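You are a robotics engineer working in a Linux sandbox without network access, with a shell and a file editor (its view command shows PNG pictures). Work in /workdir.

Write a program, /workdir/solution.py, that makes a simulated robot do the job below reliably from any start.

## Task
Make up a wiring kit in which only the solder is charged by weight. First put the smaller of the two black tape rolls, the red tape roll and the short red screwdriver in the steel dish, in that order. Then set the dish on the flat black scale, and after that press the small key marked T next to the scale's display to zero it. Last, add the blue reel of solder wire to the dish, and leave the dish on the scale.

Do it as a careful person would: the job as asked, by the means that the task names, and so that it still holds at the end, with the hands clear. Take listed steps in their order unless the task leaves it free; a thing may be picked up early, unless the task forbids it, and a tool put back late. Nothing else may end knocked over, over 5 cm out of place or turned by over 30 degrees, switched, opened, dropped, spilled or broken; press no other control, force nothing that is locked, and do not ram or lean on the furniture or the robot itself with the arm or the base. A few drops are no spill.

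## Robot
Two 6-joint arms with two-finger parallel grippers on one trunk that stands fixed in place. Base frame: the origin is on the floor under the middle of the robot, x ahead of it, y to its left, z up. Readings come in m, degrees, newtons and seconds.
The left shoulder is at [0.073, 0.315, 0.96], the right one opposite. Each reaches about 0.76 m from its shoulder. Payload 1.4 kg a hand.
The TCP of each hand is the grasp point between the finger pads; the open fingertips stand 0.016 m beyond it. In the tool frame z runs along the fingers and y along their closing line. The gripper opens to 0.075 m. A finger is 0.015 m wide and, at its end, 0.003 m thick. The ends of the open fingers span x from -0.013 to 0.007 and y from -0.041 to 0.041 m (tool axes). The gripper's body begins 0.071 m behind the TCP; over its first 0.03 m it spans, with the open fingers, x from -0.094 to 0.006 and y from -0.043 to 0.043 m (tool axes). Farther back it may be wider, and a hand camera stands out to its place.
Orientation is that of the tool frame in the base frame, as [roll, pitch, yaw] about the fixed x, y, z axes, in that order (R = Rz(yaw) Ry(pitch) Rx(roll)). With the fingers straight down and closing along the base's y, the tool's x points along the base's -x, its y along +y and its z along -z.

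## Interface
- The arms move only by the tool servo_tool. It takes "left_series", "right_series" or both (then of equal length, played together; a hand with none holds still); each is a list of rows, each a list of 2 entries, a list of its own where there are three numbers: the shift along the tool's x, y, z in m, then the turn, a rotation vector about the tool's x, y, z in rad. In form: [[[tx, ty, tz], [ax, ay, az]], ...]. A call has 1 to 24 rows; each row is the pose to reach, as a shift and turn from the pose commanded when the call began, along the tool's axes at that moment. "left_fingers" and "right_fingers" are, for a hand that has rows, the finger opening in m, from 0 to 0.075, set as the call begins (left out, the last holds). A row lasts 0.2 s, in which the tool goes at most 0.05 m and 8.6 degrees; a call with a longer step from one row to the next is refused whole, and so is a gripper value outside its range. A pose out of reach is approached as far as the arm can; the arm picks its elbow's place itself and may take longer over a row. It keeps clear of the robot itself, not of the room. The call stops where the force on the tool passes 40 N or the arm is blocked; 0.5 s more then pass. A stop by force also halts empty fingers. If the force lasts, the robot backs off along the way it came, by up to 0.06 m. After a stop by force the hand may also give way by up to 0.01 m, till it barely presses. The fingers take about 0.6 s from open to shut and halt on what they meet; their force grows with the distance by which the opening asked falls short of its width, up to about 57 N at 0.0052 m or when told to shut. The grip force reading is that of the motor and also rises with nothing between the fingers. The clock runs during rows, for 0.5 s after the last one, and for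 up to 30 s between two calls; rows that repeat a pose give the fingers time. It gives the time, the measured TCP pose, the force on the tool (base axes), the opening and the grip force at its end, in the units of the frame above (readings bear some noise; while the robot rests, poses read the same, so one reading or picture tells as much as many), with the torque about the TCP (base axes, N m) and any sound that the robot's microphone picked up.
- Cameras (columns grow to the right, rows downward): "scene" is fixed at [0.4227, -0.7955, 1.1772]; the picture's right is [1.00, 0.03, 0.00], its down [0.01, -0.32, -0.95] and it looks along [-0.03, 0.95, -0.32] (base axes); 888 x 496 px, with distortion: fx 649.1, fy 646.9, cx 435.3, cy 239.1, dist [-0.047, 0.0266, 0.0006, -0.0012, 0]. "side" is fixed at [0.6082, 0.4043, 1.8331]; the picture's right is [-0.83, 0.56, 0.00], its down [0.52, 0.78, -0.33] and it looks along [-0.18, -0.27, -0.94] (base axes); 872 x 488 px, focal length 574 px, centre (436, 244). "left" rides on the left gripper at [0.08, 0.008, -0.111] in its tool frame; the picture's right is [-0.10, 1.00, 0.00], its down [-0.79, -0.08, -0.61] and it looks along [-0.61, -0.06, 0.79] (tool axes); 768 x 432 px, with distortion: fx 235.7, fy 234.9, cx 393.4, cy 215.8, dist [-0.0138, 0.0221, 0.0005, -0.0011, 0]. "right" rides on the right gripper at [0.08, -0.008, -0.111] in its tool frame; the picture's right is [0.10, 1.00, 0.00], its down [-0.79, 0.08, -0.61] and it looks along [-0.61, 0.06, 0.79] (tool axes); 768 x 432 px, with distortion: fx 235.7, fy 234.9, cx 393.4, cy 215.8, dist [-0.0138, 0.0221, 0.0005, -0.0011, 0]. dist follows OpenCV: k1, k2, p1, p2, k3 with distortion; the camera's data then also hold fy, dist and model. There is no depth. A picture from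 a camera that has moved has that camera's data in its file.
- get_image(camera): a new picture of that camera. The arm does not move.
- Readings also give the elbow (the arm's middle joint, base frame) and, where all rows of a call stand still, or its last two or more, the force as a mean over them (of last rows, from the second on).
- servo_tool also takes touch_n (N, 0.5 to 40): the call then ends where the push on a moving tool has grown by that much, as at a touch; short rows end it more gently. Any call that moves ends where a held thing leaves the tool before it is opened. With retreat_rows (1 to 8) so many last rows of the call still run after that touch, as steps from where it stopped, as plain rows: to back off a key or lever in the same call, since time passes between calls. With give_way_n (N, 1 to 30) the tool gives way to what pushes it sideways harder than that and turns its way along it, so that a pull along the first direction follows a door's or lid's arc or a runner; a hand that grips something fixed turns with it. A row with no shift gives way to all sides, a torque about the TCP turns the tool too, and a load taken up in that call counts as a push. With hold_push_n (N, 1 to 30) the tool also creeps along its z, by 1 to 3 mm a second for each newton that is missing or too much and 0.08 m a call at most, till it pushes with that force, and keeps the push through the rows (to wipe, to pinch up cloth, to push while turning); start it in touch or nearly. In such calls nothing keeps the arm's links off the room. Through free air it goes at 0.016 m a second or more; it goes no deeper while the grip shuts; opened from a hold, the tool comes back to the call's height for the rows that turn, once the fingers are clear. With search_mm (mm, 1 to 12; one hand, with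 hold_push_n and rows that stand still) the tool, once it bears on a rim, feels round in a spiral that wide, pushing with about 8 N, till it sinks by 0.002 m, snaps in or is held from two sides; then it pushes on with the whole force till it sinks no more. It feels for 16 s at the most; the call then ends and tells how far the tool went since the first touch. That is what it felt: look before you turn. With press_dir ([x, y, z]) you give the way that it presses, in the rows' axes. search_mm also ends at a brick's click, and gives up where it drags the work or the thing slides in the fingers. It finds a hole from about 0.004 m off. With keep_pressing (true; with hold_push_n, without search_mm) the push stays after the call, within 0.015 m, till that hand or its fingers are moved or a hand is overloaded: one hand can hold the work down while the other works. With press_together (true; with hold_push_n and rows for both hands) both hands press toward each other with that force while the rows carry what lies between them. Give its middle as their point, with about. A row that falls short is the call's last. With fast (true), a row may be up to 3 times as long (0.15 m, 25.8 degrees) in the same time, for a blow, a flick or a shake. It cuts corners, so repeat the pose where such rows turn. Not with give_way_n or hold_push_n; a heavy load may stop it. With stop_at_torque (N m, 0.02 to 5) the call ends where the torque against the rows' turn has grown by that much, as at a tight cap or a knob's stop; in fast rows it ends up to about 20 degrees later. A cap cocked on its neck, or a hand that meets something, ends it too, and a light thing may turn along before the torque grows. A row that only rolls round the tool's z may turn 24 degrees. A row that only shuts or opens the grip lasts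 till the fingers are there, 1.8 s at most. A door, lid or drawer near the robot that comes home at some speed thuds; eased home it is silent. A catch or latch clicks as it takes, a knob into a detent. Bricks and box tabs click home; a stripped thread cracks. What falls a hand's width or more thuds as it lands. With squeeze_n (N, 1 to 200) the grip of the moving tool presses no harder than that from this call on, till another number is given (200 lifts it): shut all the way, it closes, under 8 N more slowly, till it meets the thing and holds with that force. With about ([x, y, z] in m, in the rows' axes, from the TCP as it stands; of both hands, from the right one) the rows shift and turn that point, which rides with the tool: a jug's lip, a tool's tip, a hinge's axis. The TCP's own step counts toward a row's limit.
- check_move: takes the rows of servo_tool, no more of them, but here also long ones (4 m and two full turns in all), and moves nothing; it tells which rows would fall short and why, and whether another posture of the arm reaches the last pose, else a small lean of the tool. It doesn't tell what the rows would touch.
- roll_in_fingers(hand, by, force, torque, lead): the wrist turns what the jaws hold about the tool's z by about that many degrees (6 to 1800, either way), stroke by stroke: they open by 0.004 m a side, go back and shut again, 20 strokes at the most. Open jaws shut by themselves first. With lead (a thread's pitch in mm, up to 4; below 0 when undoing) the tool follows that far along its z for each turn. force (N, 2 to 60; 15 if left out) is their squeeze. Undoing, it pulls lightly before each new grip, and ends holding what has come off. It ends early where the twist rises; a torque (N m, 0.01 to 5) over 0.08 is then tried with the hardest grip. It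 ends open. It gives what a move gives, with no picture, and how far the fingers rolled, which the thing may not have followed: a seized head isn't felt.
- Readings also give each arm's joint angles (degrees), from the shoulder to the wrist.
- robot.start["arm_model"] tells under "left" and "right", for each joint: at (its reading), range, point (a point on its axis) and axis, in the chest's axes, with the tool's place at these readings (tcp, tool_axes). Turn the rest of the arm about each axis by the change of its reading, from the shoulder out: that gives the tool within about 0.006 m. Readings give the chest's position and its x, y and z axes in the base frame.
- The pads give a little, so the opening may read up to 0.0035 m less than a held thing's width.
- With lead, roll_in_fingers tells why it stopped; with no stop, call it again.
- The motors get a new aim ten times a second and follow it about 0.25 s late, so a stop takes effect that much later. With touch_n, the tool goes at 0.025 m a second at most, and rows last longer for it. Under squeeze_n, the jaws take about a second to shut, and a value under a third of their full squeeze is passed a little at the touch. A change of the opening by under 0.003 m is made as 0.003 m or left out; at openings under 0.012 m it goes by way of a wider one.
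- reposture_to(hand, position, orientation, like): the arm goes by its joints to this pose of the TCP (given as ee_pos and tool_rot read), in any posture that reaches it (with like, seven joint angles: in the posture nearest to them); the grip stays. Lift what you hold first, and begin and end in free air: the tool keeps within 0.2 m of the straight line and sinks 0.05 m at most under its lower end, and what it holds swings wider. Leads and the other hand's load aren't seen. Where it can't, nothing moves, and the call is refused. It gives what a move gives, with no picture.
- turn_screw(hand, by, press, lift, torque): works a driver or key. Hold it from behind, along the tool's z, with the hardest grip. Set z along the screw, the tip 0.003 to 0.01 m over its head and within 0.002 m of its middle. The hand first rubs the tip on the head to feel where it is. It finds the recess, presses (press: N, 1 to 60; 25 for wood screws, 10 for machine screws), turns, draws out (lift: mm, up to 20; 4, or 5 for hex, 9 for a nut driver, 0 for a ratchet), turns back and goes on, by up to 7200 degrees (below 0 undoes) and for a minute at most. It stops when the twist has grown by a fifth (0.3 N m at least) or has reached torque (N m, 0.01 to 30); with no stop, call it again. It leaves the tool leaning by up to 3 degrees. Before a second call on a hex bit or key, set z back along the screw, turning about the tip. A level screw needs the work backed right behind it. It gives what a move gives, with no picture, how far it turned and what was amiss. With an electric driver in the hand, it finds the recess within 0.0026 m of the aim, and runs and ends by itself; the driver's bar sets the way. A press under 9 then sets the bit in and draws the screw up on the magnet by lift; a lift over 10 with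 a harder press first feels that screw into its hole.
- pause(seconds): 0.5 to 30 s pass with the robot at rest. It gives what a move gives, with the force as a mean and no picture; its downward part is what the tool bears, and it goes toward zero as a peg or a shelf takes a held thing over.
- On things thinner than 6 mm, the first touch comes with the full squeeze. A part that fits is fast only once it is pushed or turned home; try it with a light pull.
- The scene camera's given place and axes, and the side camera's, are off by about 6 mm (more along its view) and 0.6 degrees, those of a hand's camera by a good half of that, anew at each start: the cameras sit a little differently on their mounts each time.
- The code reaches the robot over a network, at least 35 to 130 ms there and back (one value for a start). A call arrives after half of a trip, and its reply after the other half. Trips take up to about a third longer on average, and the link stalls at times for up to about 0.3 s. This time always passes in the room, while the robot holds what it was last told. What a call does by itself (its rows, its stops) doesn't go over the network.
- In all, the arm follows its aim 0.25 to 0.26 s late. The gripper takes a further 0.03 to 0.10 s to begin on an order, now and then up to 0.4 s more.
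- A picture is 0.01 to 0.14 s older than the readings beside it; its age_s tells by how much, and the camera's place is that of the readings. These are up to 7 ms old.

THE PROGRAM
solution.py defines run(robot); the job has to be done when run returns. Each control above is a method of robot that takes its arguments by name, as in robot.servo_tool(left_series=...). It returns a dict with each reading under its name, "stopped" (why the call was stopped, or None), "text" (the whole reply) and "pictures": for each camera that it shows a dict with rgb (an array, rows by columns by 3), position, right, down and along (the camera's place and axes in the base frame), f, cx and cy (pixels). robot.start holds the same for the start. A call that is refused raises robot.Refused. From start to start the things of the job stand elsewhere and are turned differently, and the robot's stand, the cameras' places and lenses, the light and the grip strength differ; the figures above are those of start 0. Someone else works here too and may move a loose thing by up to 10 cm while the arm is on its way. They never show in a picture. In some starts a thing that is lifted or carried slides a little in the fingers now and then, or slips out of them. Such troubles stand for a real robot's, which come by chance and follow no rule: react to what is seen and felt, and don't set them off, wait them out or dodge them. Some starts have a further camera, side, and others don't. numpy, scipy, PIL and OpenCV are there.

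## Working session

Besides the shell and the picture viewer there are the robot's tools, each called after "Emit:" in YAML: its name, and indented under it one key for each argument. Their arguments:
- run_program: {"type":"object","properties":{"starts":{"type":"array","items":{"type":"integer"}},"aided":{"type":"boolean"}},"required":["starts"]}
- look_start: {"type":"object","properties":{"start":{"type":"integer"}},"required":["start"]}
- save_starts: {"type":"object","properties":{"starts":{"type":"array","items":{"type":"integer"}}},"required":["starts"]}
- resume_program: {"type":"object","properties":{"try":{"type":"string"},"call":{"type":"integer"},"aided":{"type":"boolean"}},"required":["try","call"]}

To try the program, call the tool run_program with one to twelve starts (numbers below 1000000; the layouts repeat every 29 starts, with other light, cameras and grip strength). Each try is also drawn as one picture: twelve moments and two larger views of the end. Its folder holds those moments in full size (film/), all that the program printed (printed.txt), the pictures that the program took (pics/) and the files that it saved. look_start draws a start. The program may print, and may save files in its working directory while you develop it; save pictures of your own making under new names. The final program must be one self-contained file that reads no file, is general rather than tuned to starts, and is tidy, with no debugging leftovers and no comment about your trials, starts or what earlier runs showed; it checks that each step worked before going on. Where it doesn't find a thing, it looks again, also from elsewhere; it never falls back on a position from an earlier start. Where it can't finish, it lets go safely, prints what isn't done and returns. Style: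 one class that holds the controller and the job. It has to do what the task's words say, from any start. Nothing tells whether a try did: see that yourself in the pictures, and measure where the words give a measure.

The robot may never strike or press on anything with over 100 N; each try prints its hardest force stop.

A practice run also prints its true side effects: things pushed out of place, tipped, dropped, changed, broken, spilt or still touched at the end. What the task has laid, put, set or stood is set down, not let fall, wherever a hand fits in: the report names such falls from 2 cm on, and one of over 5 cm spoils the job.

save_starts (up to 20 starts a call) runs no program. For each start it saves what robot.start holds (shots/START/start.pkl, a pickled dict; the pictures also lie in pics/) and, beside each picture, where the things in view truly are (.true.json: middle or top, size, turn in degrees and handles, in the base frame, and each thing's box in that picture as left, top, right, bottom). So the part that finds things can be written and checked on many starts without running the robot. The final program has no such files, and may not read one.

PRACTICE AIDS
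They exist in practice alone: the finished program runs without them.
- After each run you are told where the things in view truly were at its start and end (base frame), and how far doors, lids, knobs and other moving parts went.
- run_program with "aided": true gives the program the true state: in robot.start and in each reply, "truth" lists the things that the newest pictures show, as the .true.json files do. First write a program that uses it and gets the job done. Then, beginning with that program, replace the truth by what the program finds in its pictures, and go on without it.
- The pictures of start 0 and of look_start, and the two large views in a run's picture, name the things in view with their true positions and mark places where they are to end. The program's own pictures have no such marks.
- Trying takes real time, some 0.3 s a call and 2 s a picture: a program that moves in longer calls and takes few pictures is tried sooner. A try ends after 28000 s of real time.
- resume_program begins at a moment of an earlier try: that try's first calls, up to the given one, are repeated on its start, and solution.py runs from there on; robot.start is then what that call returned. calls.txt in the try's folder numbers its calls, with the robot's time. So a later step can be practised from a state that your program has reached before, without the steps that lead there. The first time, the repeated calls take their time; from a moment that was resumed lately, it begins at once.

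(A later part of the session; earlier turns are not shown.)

```bash
cd /workdir && ls && wc -l src/*.py && cat src/0_head.py src/a_geometry.py
```

```text
build.py
core.py
events.pkl
exp
pics
runs
shots
solution.py
src
start0
tools
view
   49 src/0_head.py
  145 src/a_geometry.py
  139 src/b_camera.py
  232 src/c_things.py
  200 src/f_motion.py
  174 src/g_plan.py
  274 src/h_job.py
 1213 total
"""Make up a wiring kit: fill the dish, set it on the scale, zero the scale, add the solder."""
from contextlib import suppress
from functools import partial
from types import SimpleNamespace as Record

import cv2
import numpy as np
from numpy.linalg import norm
from scipy import ndimage, sparse
from scipy.spatial import KDTree
from scipy.spatial.distance import cdist
from scipy.spatial.transform import Rotation

# The robot. Lengths are in metres.
SIDES = {"left": 1, "right": -1}
JOINTS = [0, 1, 3, 4, 5, 6]                     # the readings' third angle belongs to no joint
STRAIGHT_ELBOW = np.radians(14)
STIFFNESS = np.array([80, 80, 80, 10, 10, 10])  # of the joints, in N m per radian
OPEN = 0.075
FINGERTIPS = np.array([[0.006, -0.039, 0.016], [0.006, 0.039, 0.016]])      # as the hand's camera sees them, open
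FINGER = [(0.016, -0.004, 0.003), (-0.004, -0.02, 0.008), (-0.035, -0.046, 0.017), (-0.047, -0.085, 0.02),
          (-0.066, -0.094, 0.024)]              # sections in the tool frame: z, far side's x, thickness
FINGER_BACK = 0.006                             # x of the straight side, which faces the camera
PAD = np.array([-0.002, 0.0, 0.009])            # the point between the pads that is set on a thing's axis
UP = np.array([0.0, 0.0, 1.0])

# Expected spreads: joint offsets, joint sag, shift and turn of the camera on its mount; one pose; one ray.
ERROR_SPREAD = np.r_[np.radians([2.5] * 6 + [8] * 6), [0.004] * 3, np.radians([0.4] * 3)]
POSE_SPREAD = np.r_[[0.001] * 3, np.radians([0.15] * 3)]
RAY_NOISE = 0.0017

# Poses of the tools above all clutter: x, y, z, heading, lean, tilt.
PARKED = {"left": (0.24, 0.47, 1.0, 30, 0, 0), "right": (0.24, -0.47, 1.0, -30, 0, 0)}
SURVEY = {"left": [(0.38, 0.44, 0.97, 0, 3, 0), (0.49, 0.40, 0.99, -65, 2, -20), (0.40, 0.30, 0.97, -75, 0, -6),
                   (0.45, 0.30, 0.97, -5, 10, 0), (0.57, 0.30, 1.01, -75, 0, -30), (0.55, 0.27, 1.01, 70, 0, 28),
                   (0.41, 0.22, 0.97, 50, 0, 8), (0.42, 0.12, 0.98, -10, 14, -10), (0.44, 0.04, 0.98, -50, 26, 0),
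                   (0.36, 0.06, 0.97, -90, 5, -4)],
          "right": [(0.38, -0.36, 0.98, 15, 2, 0), (0.42, -0.28, 0.99, 70, 0, 12), (0.44, -0.22, 0.98, 0, 10, -6),
                    (0.40, -0.20, 0.97, -55, 0, -6), (0.50, -0.10, 1.01, -45, 8, -26), (0.52, -0.12, 1.01, 85, 10, 26),
                    (0.40, -0.04, 0.97, 10, 14, -8), (0.42, 0.06, 0.98, 50, 32, 0), (0.36, 0.0, 0.97, 100, 8, 12)]}
WORKSPACE = ((0.26, -0.48), (0.86, 0.56))       # corners of the area that is searched and mapped
HOVER = 0.045                                   # above its goal, where a hand takes a last look
GENTLE, FIRM = 0.012, 0.02                      # how far the command may lead a tool that bears on something
TRIES = 4
MISHAPS = 10                                    # so many, and the job is given up
NOMINAL_BENCH = 0.76                            # first guess of its height, measured in the survey



# ---------------------------------------------------------------- geometry

def unit(v):
    return v / np.maximum(norm(v, axis=-1, keepdims=True), 1e-12)


def skew(v):
    return np.cross(np.eye(3), v[..., None, :])


def make_pose(rotation, position):
    """4 x 4 poses from rotation matrices and positions; both may be stacks."""
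    position = np.asarray(position, float)
    pose = np.zeros(np.broadcast_shapes(rotation.shape[:-2], position.shape[:-1]) + (4, 4))
    pose[..., :3, :3], pose[..., :3, 3], pose[..., 3, 3] = rotation, position, 1
    return pose


def tool_pose(position, heading, lean=0, tilt=0):
    """Fingers down, their tips leaning out along the heading and tilted across it (degrees)."""
    angles = np.stack(np.broadcast_arrays(heading, -np.asarray(tilt), 180 - np.asarray(lean)), -1)
    rotation = Rotation.from_euler("ZXY", angles.reshape(-1, 3), degrees=True).as_matrix()
    return make_pose(rotation.reshape(angles.shape + (3,)), position)


def level_pose(position, turn=0):
    return tool_pose(position, turn, lean=180)


def shifted(pose, shift):
    return make_pose(pose[..., :3, :3], pose[..., :3, 3] + shift)


def difference(pose, other):
    """Shift and turn (base axes) that lead from other to pose."""
    turn = pose[..., :3, :3] @ np.swapaxes(other[..., :3, :3], -1, -2)
    turn = Rotation.from_matrix(turn.reshape(-1, 3, 3)).as_rotvec().reshape(turn.shape[:-1])
    return np.concatenate([pose[..., :3, 3] - other[..., :3, 3], turn], -1)


def nudged(pose, step):
    """The pose after a shift and turn as difference() gives them."""
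    turn = Rotation.from_rotvec(step[..., 3:].reshape(-1, 3)).as_matrix()
    turn = turn.reshape(step.shape[:-1] + (3, 3))
    return make_pose(turn @ pose[..., :3, :3], pose[..., :3, 3] + step[..., :3])


def blend(start, end, share):
    return nudged(start, share * difference(end, start))


def transform(pose, points):
    return points @ np.swapaxes(pose[..., :3, :3], -1, -2) + pose[..., None, :3, 3]


def direction(degrees):
    angle = np.radians(degrees)
    return np.stack([np.cos(angle), np.sin(angle), np.zeros_like(angle)], -1)


def bearing(vector):
    return np.degrees(np.arctan2(vector[..., 1], vector[..., 0]))


def wrapped(degrees):
    return (degrees + 180) % 360 - 180


def lattice(*axes):
    """All combinations of the values, one row each."""
    return np.stack(np.meshgrid(*axes, indexing="ij"), -1).reshape(-1, len(axes)).astype(float)


# -------------------------------------------------------------- kinematics

def read_arm(model, chest):
    """The six real joints of an arm as twists in the base frame."""
    points = transform(chest, np.array(model["point"])[JOINTS])
    axes = unit(np.array(model["axis"])[JOINTS] @ chest[:3, :3].T)
    twists = np.zeros((6, 4, 4))
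    twists[:, :3, :3], twists[:, :3, 3] = skew(axes), np.cross(points, axes)
    tool = make_pose(Rotation.from_matrix(np.transpose(model["tool_axes"])).as_matrix(), model["tcp"])
    limits = np.radians(model["range"])[JOINTS]
    limits[2, 0] = STRAIGHT_ELBOW
    return Record(points=points, axes=axes, twists=twists, tool=chest @ tool, limits=limits,
                  zero=np.radians(model["at"])[JOINTS])


def forward(arm, angles):
    """Tool pose, joint axes and joint points at these angles."""
    pose = np.broadcast_to(np.eye(4), angles.shape[:-1] + (4, 4))
    axes, points = [], []
    for joint, twist in enumerate(arm.twists):
        axes.append(pose[..., :3, :3] @ arm.axes[joint])
        points.append(pose[..., :3, :3] @ arm.points[joint] + pose[..., :3, 3])
        turn = (angles[..., joint] - arm.zero[joint])[..., None, None]
        pose = pose @ (np.eye(4) + np.sin(turn) * twist + (1 - np.cos(turn)) * twist @ twist)
    return pose @ arm.tool, np.stack(axes, -2), np.stack(points, -2)


def inverse(arm, poses):
    """Joint angles for the poses, and the degrees left to the nearest limit (below 0: out of reach)."""
    angles = np.zeros(poses.shape[:-2] + (6,)) + np.radians([0, 40, 80, 40, 90, 0])
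    azimuth = bearing(poses[..., :3, 3] - arm.points[0])
    angles[..., 0] = np.radians(azimuth) * arm.axes[0, 2]
    angles[..., 5] = np.radians(wrapped(azimuth + 90 - bearing(poses[..., :3, 1]))) * (arm.axes[5] @ arm.tool[:3, 2])
    for _ in range(12):
        pose, axes, points = forward(arm, angles)
        error = difference(poses, pose) * [1, 1, 1, 0.2, 0.2, 0.2]
        rows = np.concatenate([np.cross(axes, pose[..., None, :3, 3] - points), 0.2 * axes], -1)
        step = np.linalg.solve(rows @ np.swapaxes(rows, -1, -2) + 1e-5 * np.eye(6), rows @ error[..., None])[..., 0]
        step /= np.maximum(1, np.abs(step).max(-1, keepdims=True) / 0.5)
        angles = np.clip(angles + step, *arm.limits.T)
    margin = np.degrees(np.minimum(angles - arm.limits[:, 0], arm.limits[:, 1] - angles).min(-1))
    miss = norm(error, axis=-1)
    return angles, np.where(miss < 0.001, margin, -1000 * miss)


def joint_errors(arm, angles, errors):
    """How far the joints truly stand from their readings: an offset each, and sag under the arm's weight."""
    pose, axes, points = forward(arm, angles)
    forearm = 0.3 * points[..., 2, :] + 0.7 * points[..., 3, :]
    hand = 0.6 * points[..., 5, :] + 0.4 * pose[..., :3, 3]
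    levers = np.stack([forearm] * 3 + [hand] * 3, -2) - points
    return errors[:6] + errors[6:12] * np.cross(axes, levers)[..., 2]


def load_sag(arm, angles, load):
    """How far the joints give under a load that rides with the tool."""
    pose, axes, points = forward(arm, angles)
    levers = (pose @ load.pose)[..., None, :3, 3] - points
    return -load.weight * np.cross(axes, levers)[..., 2] / STIFFNESS


def true_tool(arm, angles, reading, errors):
    """Where the tool truly is when it reads so."""
    actual = forward(arm, angles + joint_errors(arm, angles, errors))[0]
    return actual @ np.linalg.inv(forward(arm, angles)[0]) @ reading


def true_camera(arm, view, errors):
    mount = nudged(view.mount, errors[12:])
    return true_tool(arm, view.angles, view.reading, errors) @ mount
```

```bash
cd /workdir && cat src/f_motion.py
```

```text
class WiringKit:
    """The controller and the job."""

    def __init__(self, robot):
        self.robot, self.reply = robot, robot.start
        chest = make_pose(np.transpose(self.reply["chest axes"]), self.reply["chest position"])
        self.arms = {}
        for hand in SIDES:
            arm = self.arms[hand] = read_arm(self.reply["arm_model"][hand], chest)
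            arm.command = self.reading(hand)
            arm.mount = np.linalg.inv(arm.command) @ camera_pose(self.reply["pictures"][hand])
            arm.errors, arm.residual = np.zeros(18), np.zeros(6)
        self.bench, self.clutter, self.landmarks = NOMINAL_BENCH, None, None
        self.poses, self.missing, self.hidden, self.outward = {}, set(THINGS), set(), None
        self.active, self.target, self.held, self.zeroed = None, None, None, False
        self.failed, self.mishaps = [], 0

    # ---------------------------------------------------------------- motion

    def reading(self, hand):
        rotation = Rotation.from_euler("xyz", self.reply[hand + "_tool_rot"], degrees=True)
        return make_pose(rotation.as_matrix(), self.reply[hand + "_ee_pos"])

    def angles(self, hand):
        return np.radians(self.reply[hand + "_joint angles"])[JOINTS]

    def gap(self, hand):
        return self.reply[hand + "_finger_gap"]

    def tool(self, hand):
        """Where the tool truly is."""
        arm = self.arms[hand]
        return nudged(true_tool(arm, self.angles(hand), self.reading(hand), arm.errors), arm.residual)

    def holds(self, hand):
        return self.held is not None and self.held.hand == hand

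    def above(self, hand, poses, height):
        """The poses so much higher: straight up with a load, else along the fingers' faces."""
        across = poses[..., :3, 1] * (not self.holds(hand))
        way = UP - across * across[..., 2:]
        return shifted(poses, height * way / way[..., 2:])

    def command_for(self, hand, poses):
        """What the arm must be told so that the tool, with what it holds, truly comes to these poses."""
        arm = self.arms[hand]
        poses = nudged(poses, -arm.residual)
        angles = inverse(arm, poses)[0]
        errors = joint_errors(arm, angles, arm.errors) + (load_sag(arm, angles, self.held) if self.holds(hand) else 0)
        return forward(arm, angles - errors)[0] @ np.linalg.inv(forward(arm, angles)[0]) @ poses

    def servo(self, hand, commands, speed, **options):
        """Lead the commanded pose through these poses, easing in and out."""
        arm, self.active = self.arms[hand], hand
        corners = np.concatenate([[arm.command], commands])
        legs = difference(corners[1:], corners[:-1])
        marks = np.r_[0, np.cumsum(np.maximum(norm(legs[:, :3], axis=1), 0.35 * norm(legs[:, 3:], axis=1)) + 1e-9)]
        count = int(1.25 * marks[-1] / (0.2 * speed)) + 1
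        time = np.arange(1, count + 1) / count
        place = np.interp(marks[-1] * (time - 0.25 * np.sin(2 * np.pi * time) / (2 * np.pi)), marks, range(len(marks)))
        leg = np.minimum(place.astype(int), len(legs) - 1)
        rows = nudged(corners[leg], legs[leg] * (place - leg)[:, None])
        for batch in np.array_split(rows, -(-count // 24)):
            steps = difference(batch, arm.command).reshape(-1, 2, 3) @ arm.command[:3, :3]
            self.reply = self.robot.servo_tool(**{hand + "_series": steps.tolist()}, **options)
            arm.command = self.reading(hand) if self.reply["stopped"] or "out of reach" in self.reply["text"] else batch[-1]
            if self.reply["stopped"]:
                raise RuntimeError(f"the {hand} arm was stopped: {self.reply['stopped']}")

    def fingers(self, hand, opening):
        """Set the opening. Closing jaws can end the call early; the gap tells how it went."""
        with suppress(RuntimeError):
            self.servo(hand, [self.arms[hand].command], 0.1, **{hand + "_fingers": float(np.clip(opening, 0, OPEN))})

    def settle(self, hand, goal, tolerance=0.0015, push=FIRM):
        """Make up for the soft joints till the tool is at the goal or bears lightly on something. Returns the rest."""
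        arm = self.arms[hand]
        for _ in range(7):
            error = difference(goal, self.tool(hand))
            lag = difference(arm.command, self.command_for(hand, self.tool(hand)))[:3]
            if np.abs(error * [1, 1, 1, 0.06, 0.06, 0.06]).max() < tolerance or lag @ unit(error[:3]) > push:
                break
            self.servo(hand, [nudged(arm.command, error)], 0.05)
        return difference(goal, self.tool(hand))[:3]

    def arc(self, hand, start, end):
        """Poses on the way from start to end when all joints turn evenly, which never leads out of reach."""
        first, last = inverse(self.arms[hand], np.array([start, end]))[0]
        return forward(self.arms[hand], np.linspace(first, last, 13)[1:])[0]

    def swing(self, hand, goal):
        """Go straight to a pose above all clutter."""
        self.servo(hand, self.command_for(hand, self.arc(hand, self.tool(hand), goal)), 0.18)

    def park(self, hand):
        """Bring a hand out of the way, round the things on the bench once these are known."""
        parked = tool_pose(PARKED[hand][:3], *PARKED[hand][3:])
        if norm(self.tool(hand)[:3, 3] - parked[:3, 3]) > 0.07:
            move = self.swing if self.clutter is None else self.travel
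            move(hand, parked)

    # ----------------------------------------------------------- calibration

    def picture(self, hand):
        """A picture from the hand's camera, with its pose as far as it is known."""
        arm = self.arms[hand]
        shot = self.robot.get_image(camera=hand)["pictures"][hand]
        lens = np.array([[shot["f"], 0, shot["cx"]], [0, shot.get("fy", shot["f"]), shot["cy"]], [0, 0, 1]])
        view = Record(hand=hand, rgb=np.asarray(shot["rgb"], np.uint8), lens=lens, mount=arm.mount,
                      dist=np.array(shot.get("dist", [0] * 5), float), angles=self.angles(hand),
                      reading=camera_pose(shot) @ np.linalg.inv(arm.mount))
        view.pose = true_camera(arm, view, arm.errors)
        view.clear = clear_part(view, nudged(arm.mount, arm.errors[12:]), gripper_parts(self.gap(hand)) + self.load(hand))
        arm.view = view
        return view

    def survey(self, variant):
        """Picture the bench from both hands; each variant does so from other places."""
        views = []
        for hand in SIDES:
            self.park(hand)
        for hand, arm in self.arms.items():
            for place in SURVEY[hand] + variant * np.array([-0.025, 0, 0, 15, 0, 0]):
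                self.swing(hand, tool_pose(place[:3], *place[3:]))
                views.append(self.picture(hand))
            self.park(hand)
            arm.tips = find_fingertips([view for view in views if view.hand == hand])
        return views

    def model_misfit(self, views, errors):
        """How badly these arm errors explain the cameras' poses and the fingertips, in units of the spreads."""
        misfits, extras = [], []
        for (hand, arm), own in zip(self.arms.items(), errors.reshape(2, -1)):
            mine = [view for view in views if view.hand == hand]
            stack = Record(mount=arm.mount, angles=np.array([view.angles for view in mine]),
                           reading=np.array([view.reading for view in mine]))
            misfits.append(difference(np.array([view.pose for view in mine]), true_camera(arm, stack, own)) / POSE_SPREAD)
            extras += [own / ERROR_SPREAD, ray_misfit(nudged(arm.mount, own[12:]), arm.tips, FINGERTIPS)[0] / 1.5]
        return np.concatenate([part.ravel() for part in misfits + extras])

    def calibrate(self, views):
        """Fit the cameras' poses, the landmarks that they share and the errors of both arms together."""
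        features = [find_features(view, self.bench) for view in views]
        picture, landmark = link_features(features)
        used = landmark >= 0
        picture, landmark = picture[used], landmark[used]
        rays, places, looks = (np.concatenate([getattr(found, key) for found in features])[used]
                               for key in ("rays", "places", "looks"))
        count, size = landmark.max() + 1, 6 * len(views)
        points, errors = np.zeros((count, 3)), np.zeros(36)
        points[landmark] = places
        for turn in range(36):
            poses = np.array([view.pose for view in views])
            misfit, by_camera, by_point = ray_misfit(poses[picture], rays, points[landmark])
            weight = (1 + (norm(misfit, axis=1) / max(1.4, 40 * 0.8 ** turn)) ** 2)[:, None, None] ** -0.5
            by_camera, by_point, weighted = by_camera * weight, by_point * weight, (misfit * weight[:, 0]).ravel()
            firmness = np.tile((10 + 1e5 * 0.6 ** turn) * np.eye(3), (count, 1, 1))
            np.add.at(firmness, landmark, np.swapaxes(by_point, 1, 2) @ by_point)
            give = block_matrix(np.linalg.inv(firmness), np.arange(count), count)
            by_camera = block_matrix(by_camera, picture, len(views) + 6)
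            by_point = block_matrix(by_point, landmark, count)
            coupling, pull = by_camera.T @ by_point, by_point.T @ weighted
            model, by_error = slopes(lambda trial: self.model_misfit(views, trial), errors)
            by_model = np.c_[np.eye(len(model), size) / np.tile(POSE_SPREAD, len(views)), by_error]
            normal = (by_camera.T @ by_camera - coupling @ give @ coupling.T).toarray() + by_model.T @ by_model
            step = -np.linalg.solve(normal, by_camera.T @ weighted - coupling @ (give @ pull) + by_model.T @ model)
            points -= (give @ (pull + coupling.T @ step)).reshape(-1, 3)
            errors += step[size:]
            for view, pose in zip(views, nudged(poses, step[:size].reshape(-1, 6))):
                view.pose = pose
        for arm, own in zip(self.arms.values(), errors.reshape(2, -1)):
            arm.errors = own
        for view in views:
            view.clear = clear_part(view, nudged(view.mount, self.arms[view.hand].errors[12:]), gripper_parts(OPEN))
        fits = norm(misfit, axis=1) < 2.5
        fits &= np.bincount(landmark[fits], minlength=count)[landmark] >= 3
        self.landmarks = Record(points=points[landmark[fits]], looks=looks[fits])
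        self.bench = np.percentile(self.landmarks.points[:, 2], 8)       # most of them lie on things

    def look(self, hand):
        """A picture whose pose is fixed by the landmarks in it; this also corrects the arm's model here."""
        arm, view = self.arms[hand], self.picture(hand)
        expected = view.pose
        found, marks = find_features(view, self.bench), self.landmarks
        towards = unit(marks.points - expected[:3, 3]) @ expected[:3, :3]
        likeness = (found.looks @ marks.looks.T) * (found.rays @ towards.T > np.cos(0.06))
        alike = likeness.max(1) > 0.9
        rays, points = found.rays[alike], marks.points[likeness.argmax(1)[alike]]
        for turn in range(15):
            misfit, by_camera, _ = ray_misfit(view.pose, rays, points)
            weight = 0.5 / (1 + (norm(misfit, axis=1) / max(2.5, 20 * 0.75 ** turn)) ** 2)[:, None, None]
            rows = np.r_[(by_camera * weight).reshape(-1, 6), np.diag(0.5 / POSE_SPREAD)]
            misfits = np.r_[(misfit * weight[:, 0]).ravel(), difference(view.pose, expected) * 0.5 / POSE_SPREAD]
            view.pose = nudged(view.pose, -np.linalg.lstsq(rows, misfits, rcond=None)[0])
        to_tool = np.linalg.inv(nudged(arm.mount, arm.errors[12:]))
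        arm.residual = difference(view.pose @ to_tool, expected @ to_tool)
        view.support = int((norm(misfit, axis=1) < 3).sum())
        add_channels(view, self.bench)
        return view
```

```bash
cd /workdir && cat src/g_plan.py
```

```text
    # -------------------------------------------------------------- planning

    def contents(self):
        """The things that lie in the dish."""
        loose = [name for name in KIT + ["reel"] if not (self.held and self.held.name == name)]
        return [name for name in loose if norm((self.poses[name] - self.poses["dish"])[:2, 3]) < DISH_RIM - 0.01]

    def dish_on_scale(self):
        middle = (np.linalg.inv(self.poses["scale"]) @ self.poses["dish"])[:3, 3] - SCALE_MIDDLE
        return (np.abs(middle[:2]) < 0.035).all()

    def load(self, hand):
        """A list with the points of what this hand holds, in the tool frame."""
        return [transform(self.held.pose, THINGS[self.held.name].solid)] if self.holds(hand) else []

    def outline(self, hand, gap):
        return np.concatenate([gripper_outline(gap)] + [points[::7] for points in self.load(hand)])

    def obstacles(self, *ignored):
        """The clutter and the things of the job, as far as they are at rest."""
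        if self.held:
            ignored += (self.held.name, *(self.contents() if self.held.name == "dish" else []))
        solids = [transform(pose, THINGS[name].solid) for name, pose in self.poses.items() if name not in ignored]
        fence = fence_behind(self.poses["scale"], self.outward)
        return KDTree(np.concatenate([self.clutter, fence] + solids), compact_nodes=False, balanced_tree=False)

    def strain(self, hand, poses):
        """A cost for poses near the joints' limits or with the elbow nearly straight; it soars out of reach."""
        angles, margin = inverse(self.arms[hand], poses)
        stretch = np.maximum(50 - np.degrees(angles[..., 2]), 0) / 10
        return stretch ** 2 + np.maximum(1 - margin / 12, 0) ** 2 * 3 + np.maximum(3 - margin, 0) * 5

    def goal_costs(self, hand, goals, gap, *ignored):
        """How awkward each goal is for the hand to come down to."""
        costs = np.maximum(self.strain(hand, goals), self.strain(hand, self.above(hand, goals, HOVER)))
        for failed in self.failed:
            costs += 3 * np.exp(-(norm(difference(goals, failed) * [20, 20, 20, 2, 2, 2], axis=1)) ** 2)
        near = costs < costs.min() + 30
        outline = self.outline(hand, gap)
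        margins = np.where(outline[:, 2] < -0.06, 0.035, 0.018)         # wider for the gripper's body and camera
        costs[near] += crowding(goals[near], outline, self.obstacles(*ignored), self.bench, margins).sum(1)
        return np.where(near, costs, np.inf)

    def travel(self, hand, goal):
        """Go to the goal by a way that is no higher than it must be to clear everything."""
        arm, start = self.arms[hand], self.tool(hand)
        shares = np.r_[0, 0, 0, np.linspace(0, 1, 13), 1, 1, 1]
        raised = np.r_[0.25, 0.5, 0.75, np.ones(13), 2 / 3, 1 / 3, 0]
        if self.holds(hand) and self.held.name == "dish":
            line = blend(start, goal, shares[:, None])
        else:
            line = np.r_[[start], self.arc(hand, start, goal)][np.int32(np.round(12 * shares))]
        line[-4:] = goal
        lowest = min(start[2, 3], goal[2, 3])
        rise, pull = lattice(np.arange(0, 0.15, 0.015), [0, 0.03, 0.07]).T[:, :, None, None]
        inward = unit((arm.points[0] - line[:, :3, 3]) * [1, 1, 0])
        paths = shifted(line, raised[:, None] * (np.maximum(lowest + rise - line[:, 2:3, 3], 0) * UP + pull * inward))
        margin, detour = (0.04, 15) if self.holds(hand) else (0.055, 8)     # a load is carried low
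        costs = self.strain(hand, paths).max(1) + detour * (rise + pull).ravel()
        closeness = crowding(paths, self.outline(hand, self.gap(hand)), self.obstacles(), self.bench, margin)
        costs += (3 * closeness.max(2) + closeness.sum(2) / 8).sum(1)
        self.servo(hand, self.command_for(hand, paths[costs.argmin()]), 0.08 if self.holds(hand) else 0.15)

    def viewpoint(self, hand, target, radius, earlier):
        """A free pose from which the hand's camera sees the target well, from another side than the earlier views."""
        arm, tool = self.arms[hand], self.tool(hand)
        spread = np.linspace(-0.14, 0.14, 8)
        places = lattice(target[0] + spread, target[1] + spread, self.bench + np.array([0.14, 0.18]))[:, None]
        turns = bearing(target - arm.points[0]) + np.arange(-90, 91, 30)
        if self.holds(hand):
            turns = level_pose([0, 0, 0], turns - bearing(tool[:3, 1]) + 90) @ tool
        else:
            turns = tool_pose([0, 0, 0], *lattice(turns, [0, 15, 30], [-25, 0, 25]).T)
        poses = make_pose(turns[:, :3, :3], places).reshape(-1, 4, 4)
        camera = Record(pose=arm.mount, lens=arm.view.lens, dist=arm.view.dist, rgb=arm.view.rgb)
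        clear = clear_part(camera, arm.mount, gripper_parts(self.gap(hand)) + self.load(hand))
        seen = sample(clear, project(camera, transform(np.linalg.inv(poses), target + ring(radius + 0.01, 12)))).mean(1)
        offsets = (poses @ arm.mount)[:, :3, 3] - target
        costs = -4 * seen ** 3 * np.sqrt(view_worth(offsets))
        costs += 0.3 * norm(difference(poses, tool) * [3, 3, 3, 1, 1, 1], axis=1)
        for view in earlier:
            costs += 8 * np.maximum(0.55 - norm(unit(offsets) - unit(view.pose[:3, 3] - target), axis=1), 0)
        best = np.argsort(costs)[:1200]
        poses, obstacles = poses[best], self.obstacles()
        costs = costs[best] + self.strain(hand, poses)
        costs += crowding(poses, self.outline(hand, self.gap(hand)), obstacles, self.bench, 0.04).sum(1)
        sight = target + offsets[best, None] * np.linspace(0.3, 0.8, 12)[:, None]
        costs += 2 * np.isfinite(obstacles.query(sight, distance_upper_bound=0.012)[0]).any(1)
        return poses[costs.argmin()]

    def nearest_hand(self, point):
        return min(SIDES, key=lambda hand: norm(self.arms[hand].points[0] - point))

    def plan_grasp(self, name):
        """Hand, pose and opening to take a thing from its sides, with the fingertips just over what it lies on."""
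        thing, pose = THINGS[name], self.poses[name]
        hand, opening = self.nearest_hand(self.poses["dish"][:3, 3]), min(2 * thing.radius + 0.02, OPEN)
        if thing.turns == 1:
            angles = lattice(np.arange(0, 360, 10), np.arange(0, 45, 8), [0])
        else:
            angles = lattice(bearing(pose[:3, 0]) + np.array([-5, 0, 5, 180]), np.arange(0, 58, 3), np.arange(-12, 13, 6))
        turns = tool_pose([0, 0, 0], *angles.T)
        tips = transform(turns, lattice([FINGER[0][1], FINGER_BACK], [-opening / 2, opening / 2], [FINGER[0][0]]) - PAD)[..., 2].min(1)
        middle = pose[:3, 3] + (0.004 * pose[:3, 0] if thing.turns > 1 else 0)
        clearance = 0.007 if name == "red tape" else 0.004      # a cord lies against this roll
        grasps = shifted(turns, middle + np.outer(clearance - thing.height - tips, UP) - turns[:, :3, :3] @ PAD)
        costs = self.goal_costs(hand, grasps, opening, name) + (angles[:, 1] / 30) ** 2 + (angles[:, 2] / 12) ** 2
        if name == "reel":
            wire = transform(np.linalg.inv(grasps) @ pose, WIRE)
            room = np.maximum(thing.radius - np.abs(wire[..., 1]), wire[..., 0] - FINGER_BACK).min(1)
            costs += (np.maximum(0.02 - room, 0) / 0.005) ** 2
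        return hand, grasps[costs.argmin()], opening

    def pinches(self, dish):
        """Poses with the dish's wall between the fingers: a row for each place on the rim, a column for each grip."""
        around, side, lean = np.moveaxis(lattice(np.arange(0, 360, 15), [-1, 1], np.arange(0, 31, 10)).reshape(24, -1, 3), -1, 0)
        depth = 0.019 - 0.006 * np.sin(np.radians(lean[..., None]))
        wall = (np.interp(depth, [0, DISH_DEPTH], [DISH_RIM, DISH_FLOOR]) - 0.003) * direction(around) - depth * UP
        turns = tool_pose([0, 0, 0], around + 90 * side, lean, -DISH_FLARE * side)
        return dish @ shifted(turns, wall - turns[..., :3, :3] @ PAD)

    def plan_pinch(self):
        """Hand, pose and opening to take the dish by its wall such that it can be set on the scale as well."""
        opening, plans = 0.03, []
        here, there = self.pinches(self.poses["dish"]), self.pinches(self.seats_on_scale()[0, 0])
        for hand in SIDES:
            take, leave = (self.goal_costs(hand, poses.reshape(-1, 4, 4), opening, "dish").reshape(poses.shape[:2])
                           + self.strain(hand, shifted(poses, 0.08 * UP)) / 3 for poses in (here, there))
            costs = take + leave.min(0)
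            plans.append((costs.min(), hand, here.reshape(-1, 4, 4)[costs.argmin()], opening))
        return min(plans, key=lambda plan: plan[0])[1:]

    def seats_on_scale(self):
        """Poses for the dish on the scale, a little away from display and key: a row for each spot, a column for each turn."""
        spots = SCALE_MIDDLE + patch([0, -0.012], [0.015, 0.005, 0.025]) + THINGS["dish"].height * UP
        seats = level_pose(transform(self.poses["scale"], spots)[:, None], np.arange(0, 360, 10))
        return seats @ make_pose(self.poses["dish"][:3, :3], [0, 0, 0])

    def seats_in_dish(self, name):
        """Poses for a thing in the dish: the rolls side by side at its far wall, the screwdriver on them, the reel beside."""
        thing, dish = THINGS[name], self.poses["dish"]
        black, red = self.poses["black tape"][:3, 3], self.poses["red tape"][:3, 3]
        if name == "screwdriver":
            turns = bearing(black - red) + np.array([0, -8, 8])
            rest = 0.003 * unit(red - black)
            return np.r_[level_pose(red + rest + 0.013 * UP, turns), level_pose(black + 0.013 * UP, turns + 180)]
        spots = patch(*[np.arange(-0.045, 0.046, 0.001)] * 2)
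        room = DISH_FLOOR - norm(spots, axis=1) + 0.009 * (name == "reel")      # the sloping wall guides it in
        spots = transform(dish, spots + (thing.height - DISH_DEPTH) * UP)
        for other in self.contents():
            solid = transform(self.poses[other], THINGS[other].solid)
            room = np.minimum(room, cdist(spots[:, :2], solid[:, :2]).min(1))
        if name in ROLL_SIDES:
            wish = direction(bearing(dish[:3, 3]) + self.outward * ROLL_SIDES[name])
            room = np.minimum(room, thing.radius + 0.003) + 0.2 * spots @ wish
        return level_pose(spots[room.argmax()], np.arange(0, 360, 10))

    def plan_release(self, seats, *ignored):
        """Hand, pose and opening to leave the held thing at one of these poses."""
        hand = self.held.hand
        goals, opening = seats.reshape(-1, 4, 4) @ np.linalg.inv(self.held.pose), self.gap(hand) + 0.012
        costs = self.goal_costs(hand, goals, opening, *ignored) + 0.5 * norm(difference(goals, self.tool(hand))[:, 3:], axis=1)
        return hand, goals[costs.argmin()], opening

    def plan_press(self):
        """Hand, pose and opening to set the shut fingers' tips on the key."""
        key = transform(self.poses["scale"], KEY[None])[0]
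        hand, angles = self.nearest_hand(key), lattice(np.arange(0, 360, 15), [0, 8, 16, 24], [-16, -8, 0, 8, 16])
        turns = tool_pose([0, 0, 0], *angles.T)
        goals = shifted(turns, key - turns[:, :3, :3] @ [0.001, 0, FINGER[0][0]])
        costs = self.goal_costs(hand, goals, 0, "scale") + (norm(angles[:, 1:], axis=1) / 15) ** 2
        costs += crowding(goals, gripper_outline(0), self.obstacles("scale"), 0, 0.04).sum(1) / 4
        return hand, goals[costs.argmin()], 0
```

```bash
cd /workdir && cat src/h_job.py
```

```text
    # --------------------------------------------------------------- finding

    def seek(self):
        """Survey the bench, each time from new places, till all missing things are seen. Returns the views."""
        if self.held:
            self.put_back()
        views = []
        for variant in range(3):
            views = sorted(views + self.survey(variant), key=lambda view: view.hand)
            if self.landmarks is None:
                self.calibrate(views)
            for view in views:
                add_channels(view, self.bench)
            for name in sorted(self.missing):
                pose, score = search(THINGS[name], views, region(*WORKSPACE, self.levels(name)[:2]))
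                leniency = 0 if name in self.poses else 0.05 * variant      # at first, each must be on the bench
                if score > THINGS[name].sure - leniency:
                    self.poses[name] = pose
                    self.missing.remove(name)
            if not self.missing:
                return views
        if self.clutter is None or not self.missing <= set(self.contents()):
            raise LookupError("nowhere to be seen: " + ", ".join(sorted(self.missing)))
        print("Not on the bench, so taken to lie covered or upset in the dish:", ", ".join(sorted(self.missing)))
        self.hidden |= self.missing
        self.missing.clear()
        return views

    def take_stock(self):
        """Find the things of the job and map the rest."""
        views = self.seek()
        for name, tilt in (("dish", 0.02), ("scale", 0)):
            self.poses[name] = refine(THINGS[name].cues, self.poses[name], views, [0.001, 0.001, 0.002, tilt, tilt, 0])[0]
        self.outward = np.sign(self.poses["scale"][1, 3] - self.poses["dish"][1, 3])
        self.clutter = find_clutter(views, self.bench)
        for name, pose in self.poses.items():
            distance = KDTree(transform(pose, THINGS[name].solid)[:, :2]).query(self.clutter[:, :2])[0]
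            self.clutter = self.clutter[(distance > 0.007) | (self.clutter[:, 2] > pose[2, 3] + 0.04)]

    def levels(self, name):
        """Heights at which a thing's origin may be: on the bench, or on one or two flat things."""
        return self.bench + THINGS[name].height + np.array([0, 0.016, 0.033])

    def note_pose(self, name, pose):
        """Remember where a thing is; what it carries goes with it."""
        motion = pose @ np.linalg.inv(self.poses[name])
        carries = name == "dish" or name == "scale" and self.dish_on_scale()
        for each in {name, "dish", *self.contents()} if carries else {name}:
            self.poses[each] = motion @ self.poses[each]

    def confirm(self, name, view):
        """Whether this view shows the thing where it is thought to be; small shifts are taken over."""
        if name == "scale" and self.held:                       # the dish hides all but an edge or two
            return refine(SCALE_OUTLINE, self.poses[name], [view], [0.003, 0.003, 0, 0, 0, 0])[1] > 0.35
        pose, score = refine(THINGS[name].cues, self.poses[name], [view], [0.002, 0.002, 0, 0, 0, 0])
        needed = 0.5 if self.held else {"screwdriver": 0.3, "dish": 0.45}.get(name, 0.5)      # seen at a flat angle
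        if score < needed or norm(pose[:3, 3] - self.poses[name][:3, 3]) > 0.006:
            return False
        self.note_pose(name, blend(self.poses[name], pose, 0.7))
        return True

    def find(self, hand, name):
        """Look for a thing around its last known place from several sides, ever wider. Returns the views."""
        thing, before = THINGS[name], self.poses[name]
        views, middle, levels = [], before[:3, 3], self.levels(name)
        levels = np.r_[before[2, 3], levels[np.abs(levels - before[2, 3]) > 0.006]]
        for count in range(5):
            self.travel(hand, self.viewpoint(hand, middle, thing.radius, views))
            views.append(self.look(hand))
            reach = 0.13 + 0.04 * count
            pose, score = search(thing, views, region(before[:2, 3] - reach, before[:2, 3] + reach, levels))
            if score > thing.sure:
                if count:
                    self.note_pose(name, make_pose(before[:3, :3], pose[:3, 3]) if name == "dish" else pose)
                    return views
                middle = pose[:3, 3]
        self.missing.add(name)
        raise RuntimeError(f"the {name} is not to be seen")

    def inspect_dish(self, hand):
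        """Find the dish anew, and in it all that it should hold."""
        views = self.find(hand, "dish")
        for name in self.contents():
            thing = THINGS[name]
            pose, score = refine(thing.cues, self.poses[name], views, [0.003, 0.003, 0, 0, 0, 0.1 * (thing.turns > 1)])
            if score < 0.45:
                places = region([-DISH_FLOOR] * 2, [DISH_FLOOR] * 2, thing.height - DISH_DEPTH + np.array([0, 0.014]))
                places = places[norm(places[:, :2], axis=1) < DISH_FLOOR - thing.radius + 0.01]
                elsewhere = search(thing, views, transform(self.poses["dish"], places))
                pose, score = elsewhere if elsewhere[1] > 0.5 else (pose, score)
            if score > thing.faint:
                self.poses[name] = pose
                self.missing.discard(name)
            elif name not in self.hidden:
                self.missing.add(name)
        if self.missing:
            raise RuntimeError("not to be seen in the dish: " + ", ".join(sorted(self.missing)))

    # -------------------------------------------------------------- handling

    def fail(self, goal, reason):
        """Give up this goal; later plans keep away from it."""
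        self.failed.append(goal)
        raise RuntimeError(reason)

    def approach(self, name, plan):
        """Hover over the planned goal at a thing, make sure the thing is still there, and plan anew if it is not."""
        self.target, trusted = name, False
        for _ in range(TRIES):
            hand, goal, opening = plan()
            before, hover = self.poses[name], self.above(hand, goal, HOVER)
            for other in SIDES:
                if other != hand:
                    self.park(other)
            self.travel(hand, hover)
            if not self.held:
                self.fingers(hand, opening)
            if norm(self.settle(hand, hover, 0.003)) > 0.02:
                self.fail(goal, f"the hand is held back on its way to the {name}")
            if self.confirm(name, self.look(hand)) or trusted:
                return hand, self.poses[name] @ np.linalg.inv(before) @ goal, opening
            self.find(hand, name)
            trusted = norm(self.poses[name][:3, 3] - before[:3, 3]) < 0.006
        raise RuntimeError(f"the {name} does not stay in its place")

    def lower(self, hand, goal, push):
        """Come down on the goal in short steps. Returns how far above it the tool was held up."""
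        for height in (0.028, 0.012):
            self.settle(hand, self.above(hand, goal, height), 0.002, push)
        return -self.settle(hand, goal, push=push)[2]

    def rise(self, hand):
        """Take up the weight of what the hand holds, then go up."""
        way = np.array([self.above(hand, self.tool(hand), height) for height in (0, HOVER + 0.005)])
        self.servo(hand, self.command_for(hand, way), 0.04)

    def pick(self, name, plan):
        """Take a thing and lift it, unless it is in the hand already."""
        if self.held:
            if self.held.name == name:
                return
            self.put_back()
        hand, goal, opening = self.approach(name, plan)
        self.zeroed &= name == "reel" or "reel" in self.contents()
        if self.lower(hand, goal, FIRM) > 0.007:
            self.fail(goal, f"the fingers meet something on the way to the {name}")
        width = 0.009 if name == "dish" else 2 * THINGS[name].radius
        for gap in (width + 0.003, width - 0.001, 0):
            self.fingers(hand, gap)
        if not max(width - 0.008, 0.0015) < self.gap(hand) < width + 0.0005:
            self.fingers(hand, opening)
            self.fail(goal, f"the fingers do not hold the {name} as they should")
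        grip = np.linalg.inv(self.tool(hand)) @ self.poses[name]
        grip[1, 3] *= name == "dish"
        self.held = Record(name=name, hand=hand, pose=grip, weight=THINGS[name].weight, troubled=False)
        self.rise(hand)
        self.check_grip()

    def check_grip(self):
        if self.gap(self.held.hand) < 0.0015:
            raise RuntimeError(f"the {self.held.name} has slipped out")

    def set_down(self, hand, goal, opening, allowance):
        """Lower the held thing till it rests, at most so far above the goal; let it take its weight and leave it."""
        self.check_grip()
        name = self.held.name
        if self.lower(hand, shifted(goal, -0.002 * UP), FIRM if name == "dish" else GENTLE) > allowance:
            self.fail(goal, f"the {name} meets something on its way down")
        self.note_pose(name, goal @ self.held.pose)
        self.held = None
        self.servo(hand, [self.command_for(hand, self.tool(hand))], 0.03)
        self.fingers(hand, opening)
        self.rise(hand)
        self.fingers(hand, OPEN)

    def put_back(self):
        """Set the held thing down where it was taken."""
        hand, goal, opening = self.plan_release(self.poses[self.held.name])
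        self.travel(hand, shifted(goal, HOVER * UP))
        self.set_down(hand, goal, opening, np.inf)

    def recover(self):
        """After a mishap: get the hand clear, and look again for what it has lost or was heading for."""
        hand, name = self.active, self.target
        if self.held and self.gap(hand) < 0.0015:
            name = self.held.name
            below = (self.tool(hand) @ self.held.pose)[:3, 3] - self.poses[name][:3, 3]
            self.note_pose(name, shifted(self.poses[name], below * [1, 1, 0]))
            self.held = None
        if not self.held and self.gap(hand) > 0.0015:
            self.fingers(hand, self.gap(hand) + 0.01)
        if self.tool(hand)[2, 3] < self.bench + 0.1:
            self.rise(hand)
        if not self.held:
            self.fingers(hand, OPEN)
        elif self.held.troubled and self.held.name != "dish":
            name = self.held.name
            self.put_back()
        else:
            self.held.troubled = True
        if name == "dish" and name not in self.missing:
            self.inspect_dish(hand)
        elif name not in self.missing:
            self.find(hand, name)

    # --------------------------------------------------------------- the job

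    def put_in_dish(self, name):
        self.pick(name, lambda: self.plan_grasp(name))
        hand, goal, opening = self.approach("dish", lambda: self.plan_release(self.seats_in_dish(name)))
        self.set_down(hand, goal, opening, 0.024)
        self.inspect_dish(hand)

    def move_dish(self):
        self.pick("dish", self.plan_pinch)
        hand, goal, _ = self.approach("scale", lambda: self.plan_release(self.seats_on_scale(), "scale"))
        self.set_down(hand, goal, 0.03, 0.05)
        self.target = "dish"
        self.inspect_dish(hand)
        if not self.dish_on_scale():
            raise RuntimeError("the dish does not stand on the scale")

    def zero_scale(self):
        hand, goal, _ = self.approach("scale", self.plan_press)
        self.lower(hand, shifted(goal, 0.004 * UP), FIRM)
        self.settle(hand, shifted(goal, -0.008 * UP))
        self.rise(hand)
        self.fingers(hand, OPEN)
        views = []
        while not self.zeroed:
            if len(views) == 3:
                self.fail(goal, "the display does not show zero")
            self.travel(hand, self.viewpoint(hand, self.poses["scale"][:3, 3], 0.03, views))
            views.append(self.look(hand))
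            self.zeroed = shows_zero(self.poses["scale"], views[-1])

    def undone(self):
        """The steps that are still to do, in their order."""
        inside = [] if self.clutter is None else self.contents()
        steps = {"find the " + ", ".join(sorted(self.missing)): self.seek} if self.missing else {}
        steps |= {f"put the {name} in the dish": partial(self.put_in_dish, name) for name in KIT if name not in inside}
        if self.clutter is None or not self.dish_on_scale():
            steps["set the dish on the scale"] = self.move_dish
        if not self.zeroed:
            steps["zero the scale"] = self.zero_scale
        if "reel" not in inside:
            steps["add the solder reel to the dish"] = partial(self.put_in_dish, "reel")
        return steps

    def attempt(self, action):
        """Whether an action ran through; if not, say why."""
        try:
            action()
        except (RuntimeError, LookupError, self.robot.Refused) as mishap:
            print("Mishap:", mishap)
            self.mishaps += MISHAPS if isinstance(mishap, LookupError) else 1
            return False
        return True

    def work(self):
        if self.attempt(self.take_stock):
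            while self.undone() and self.mishaps < MISHAPS:
                if not self.attempt(next(iter(self.undone().values()))):
                    self.attempt(self.recover)
            if self.held:
                self.attempt(self.put_back)
            for hand in SIDES:
                self.attempt(partial(self.park, hand))
        print("Not done: " + "; ".join(self.undone()) if self.undone() else "The wiring kit is made up.")


def run(robot):
    WiringKit(robot).work()
```

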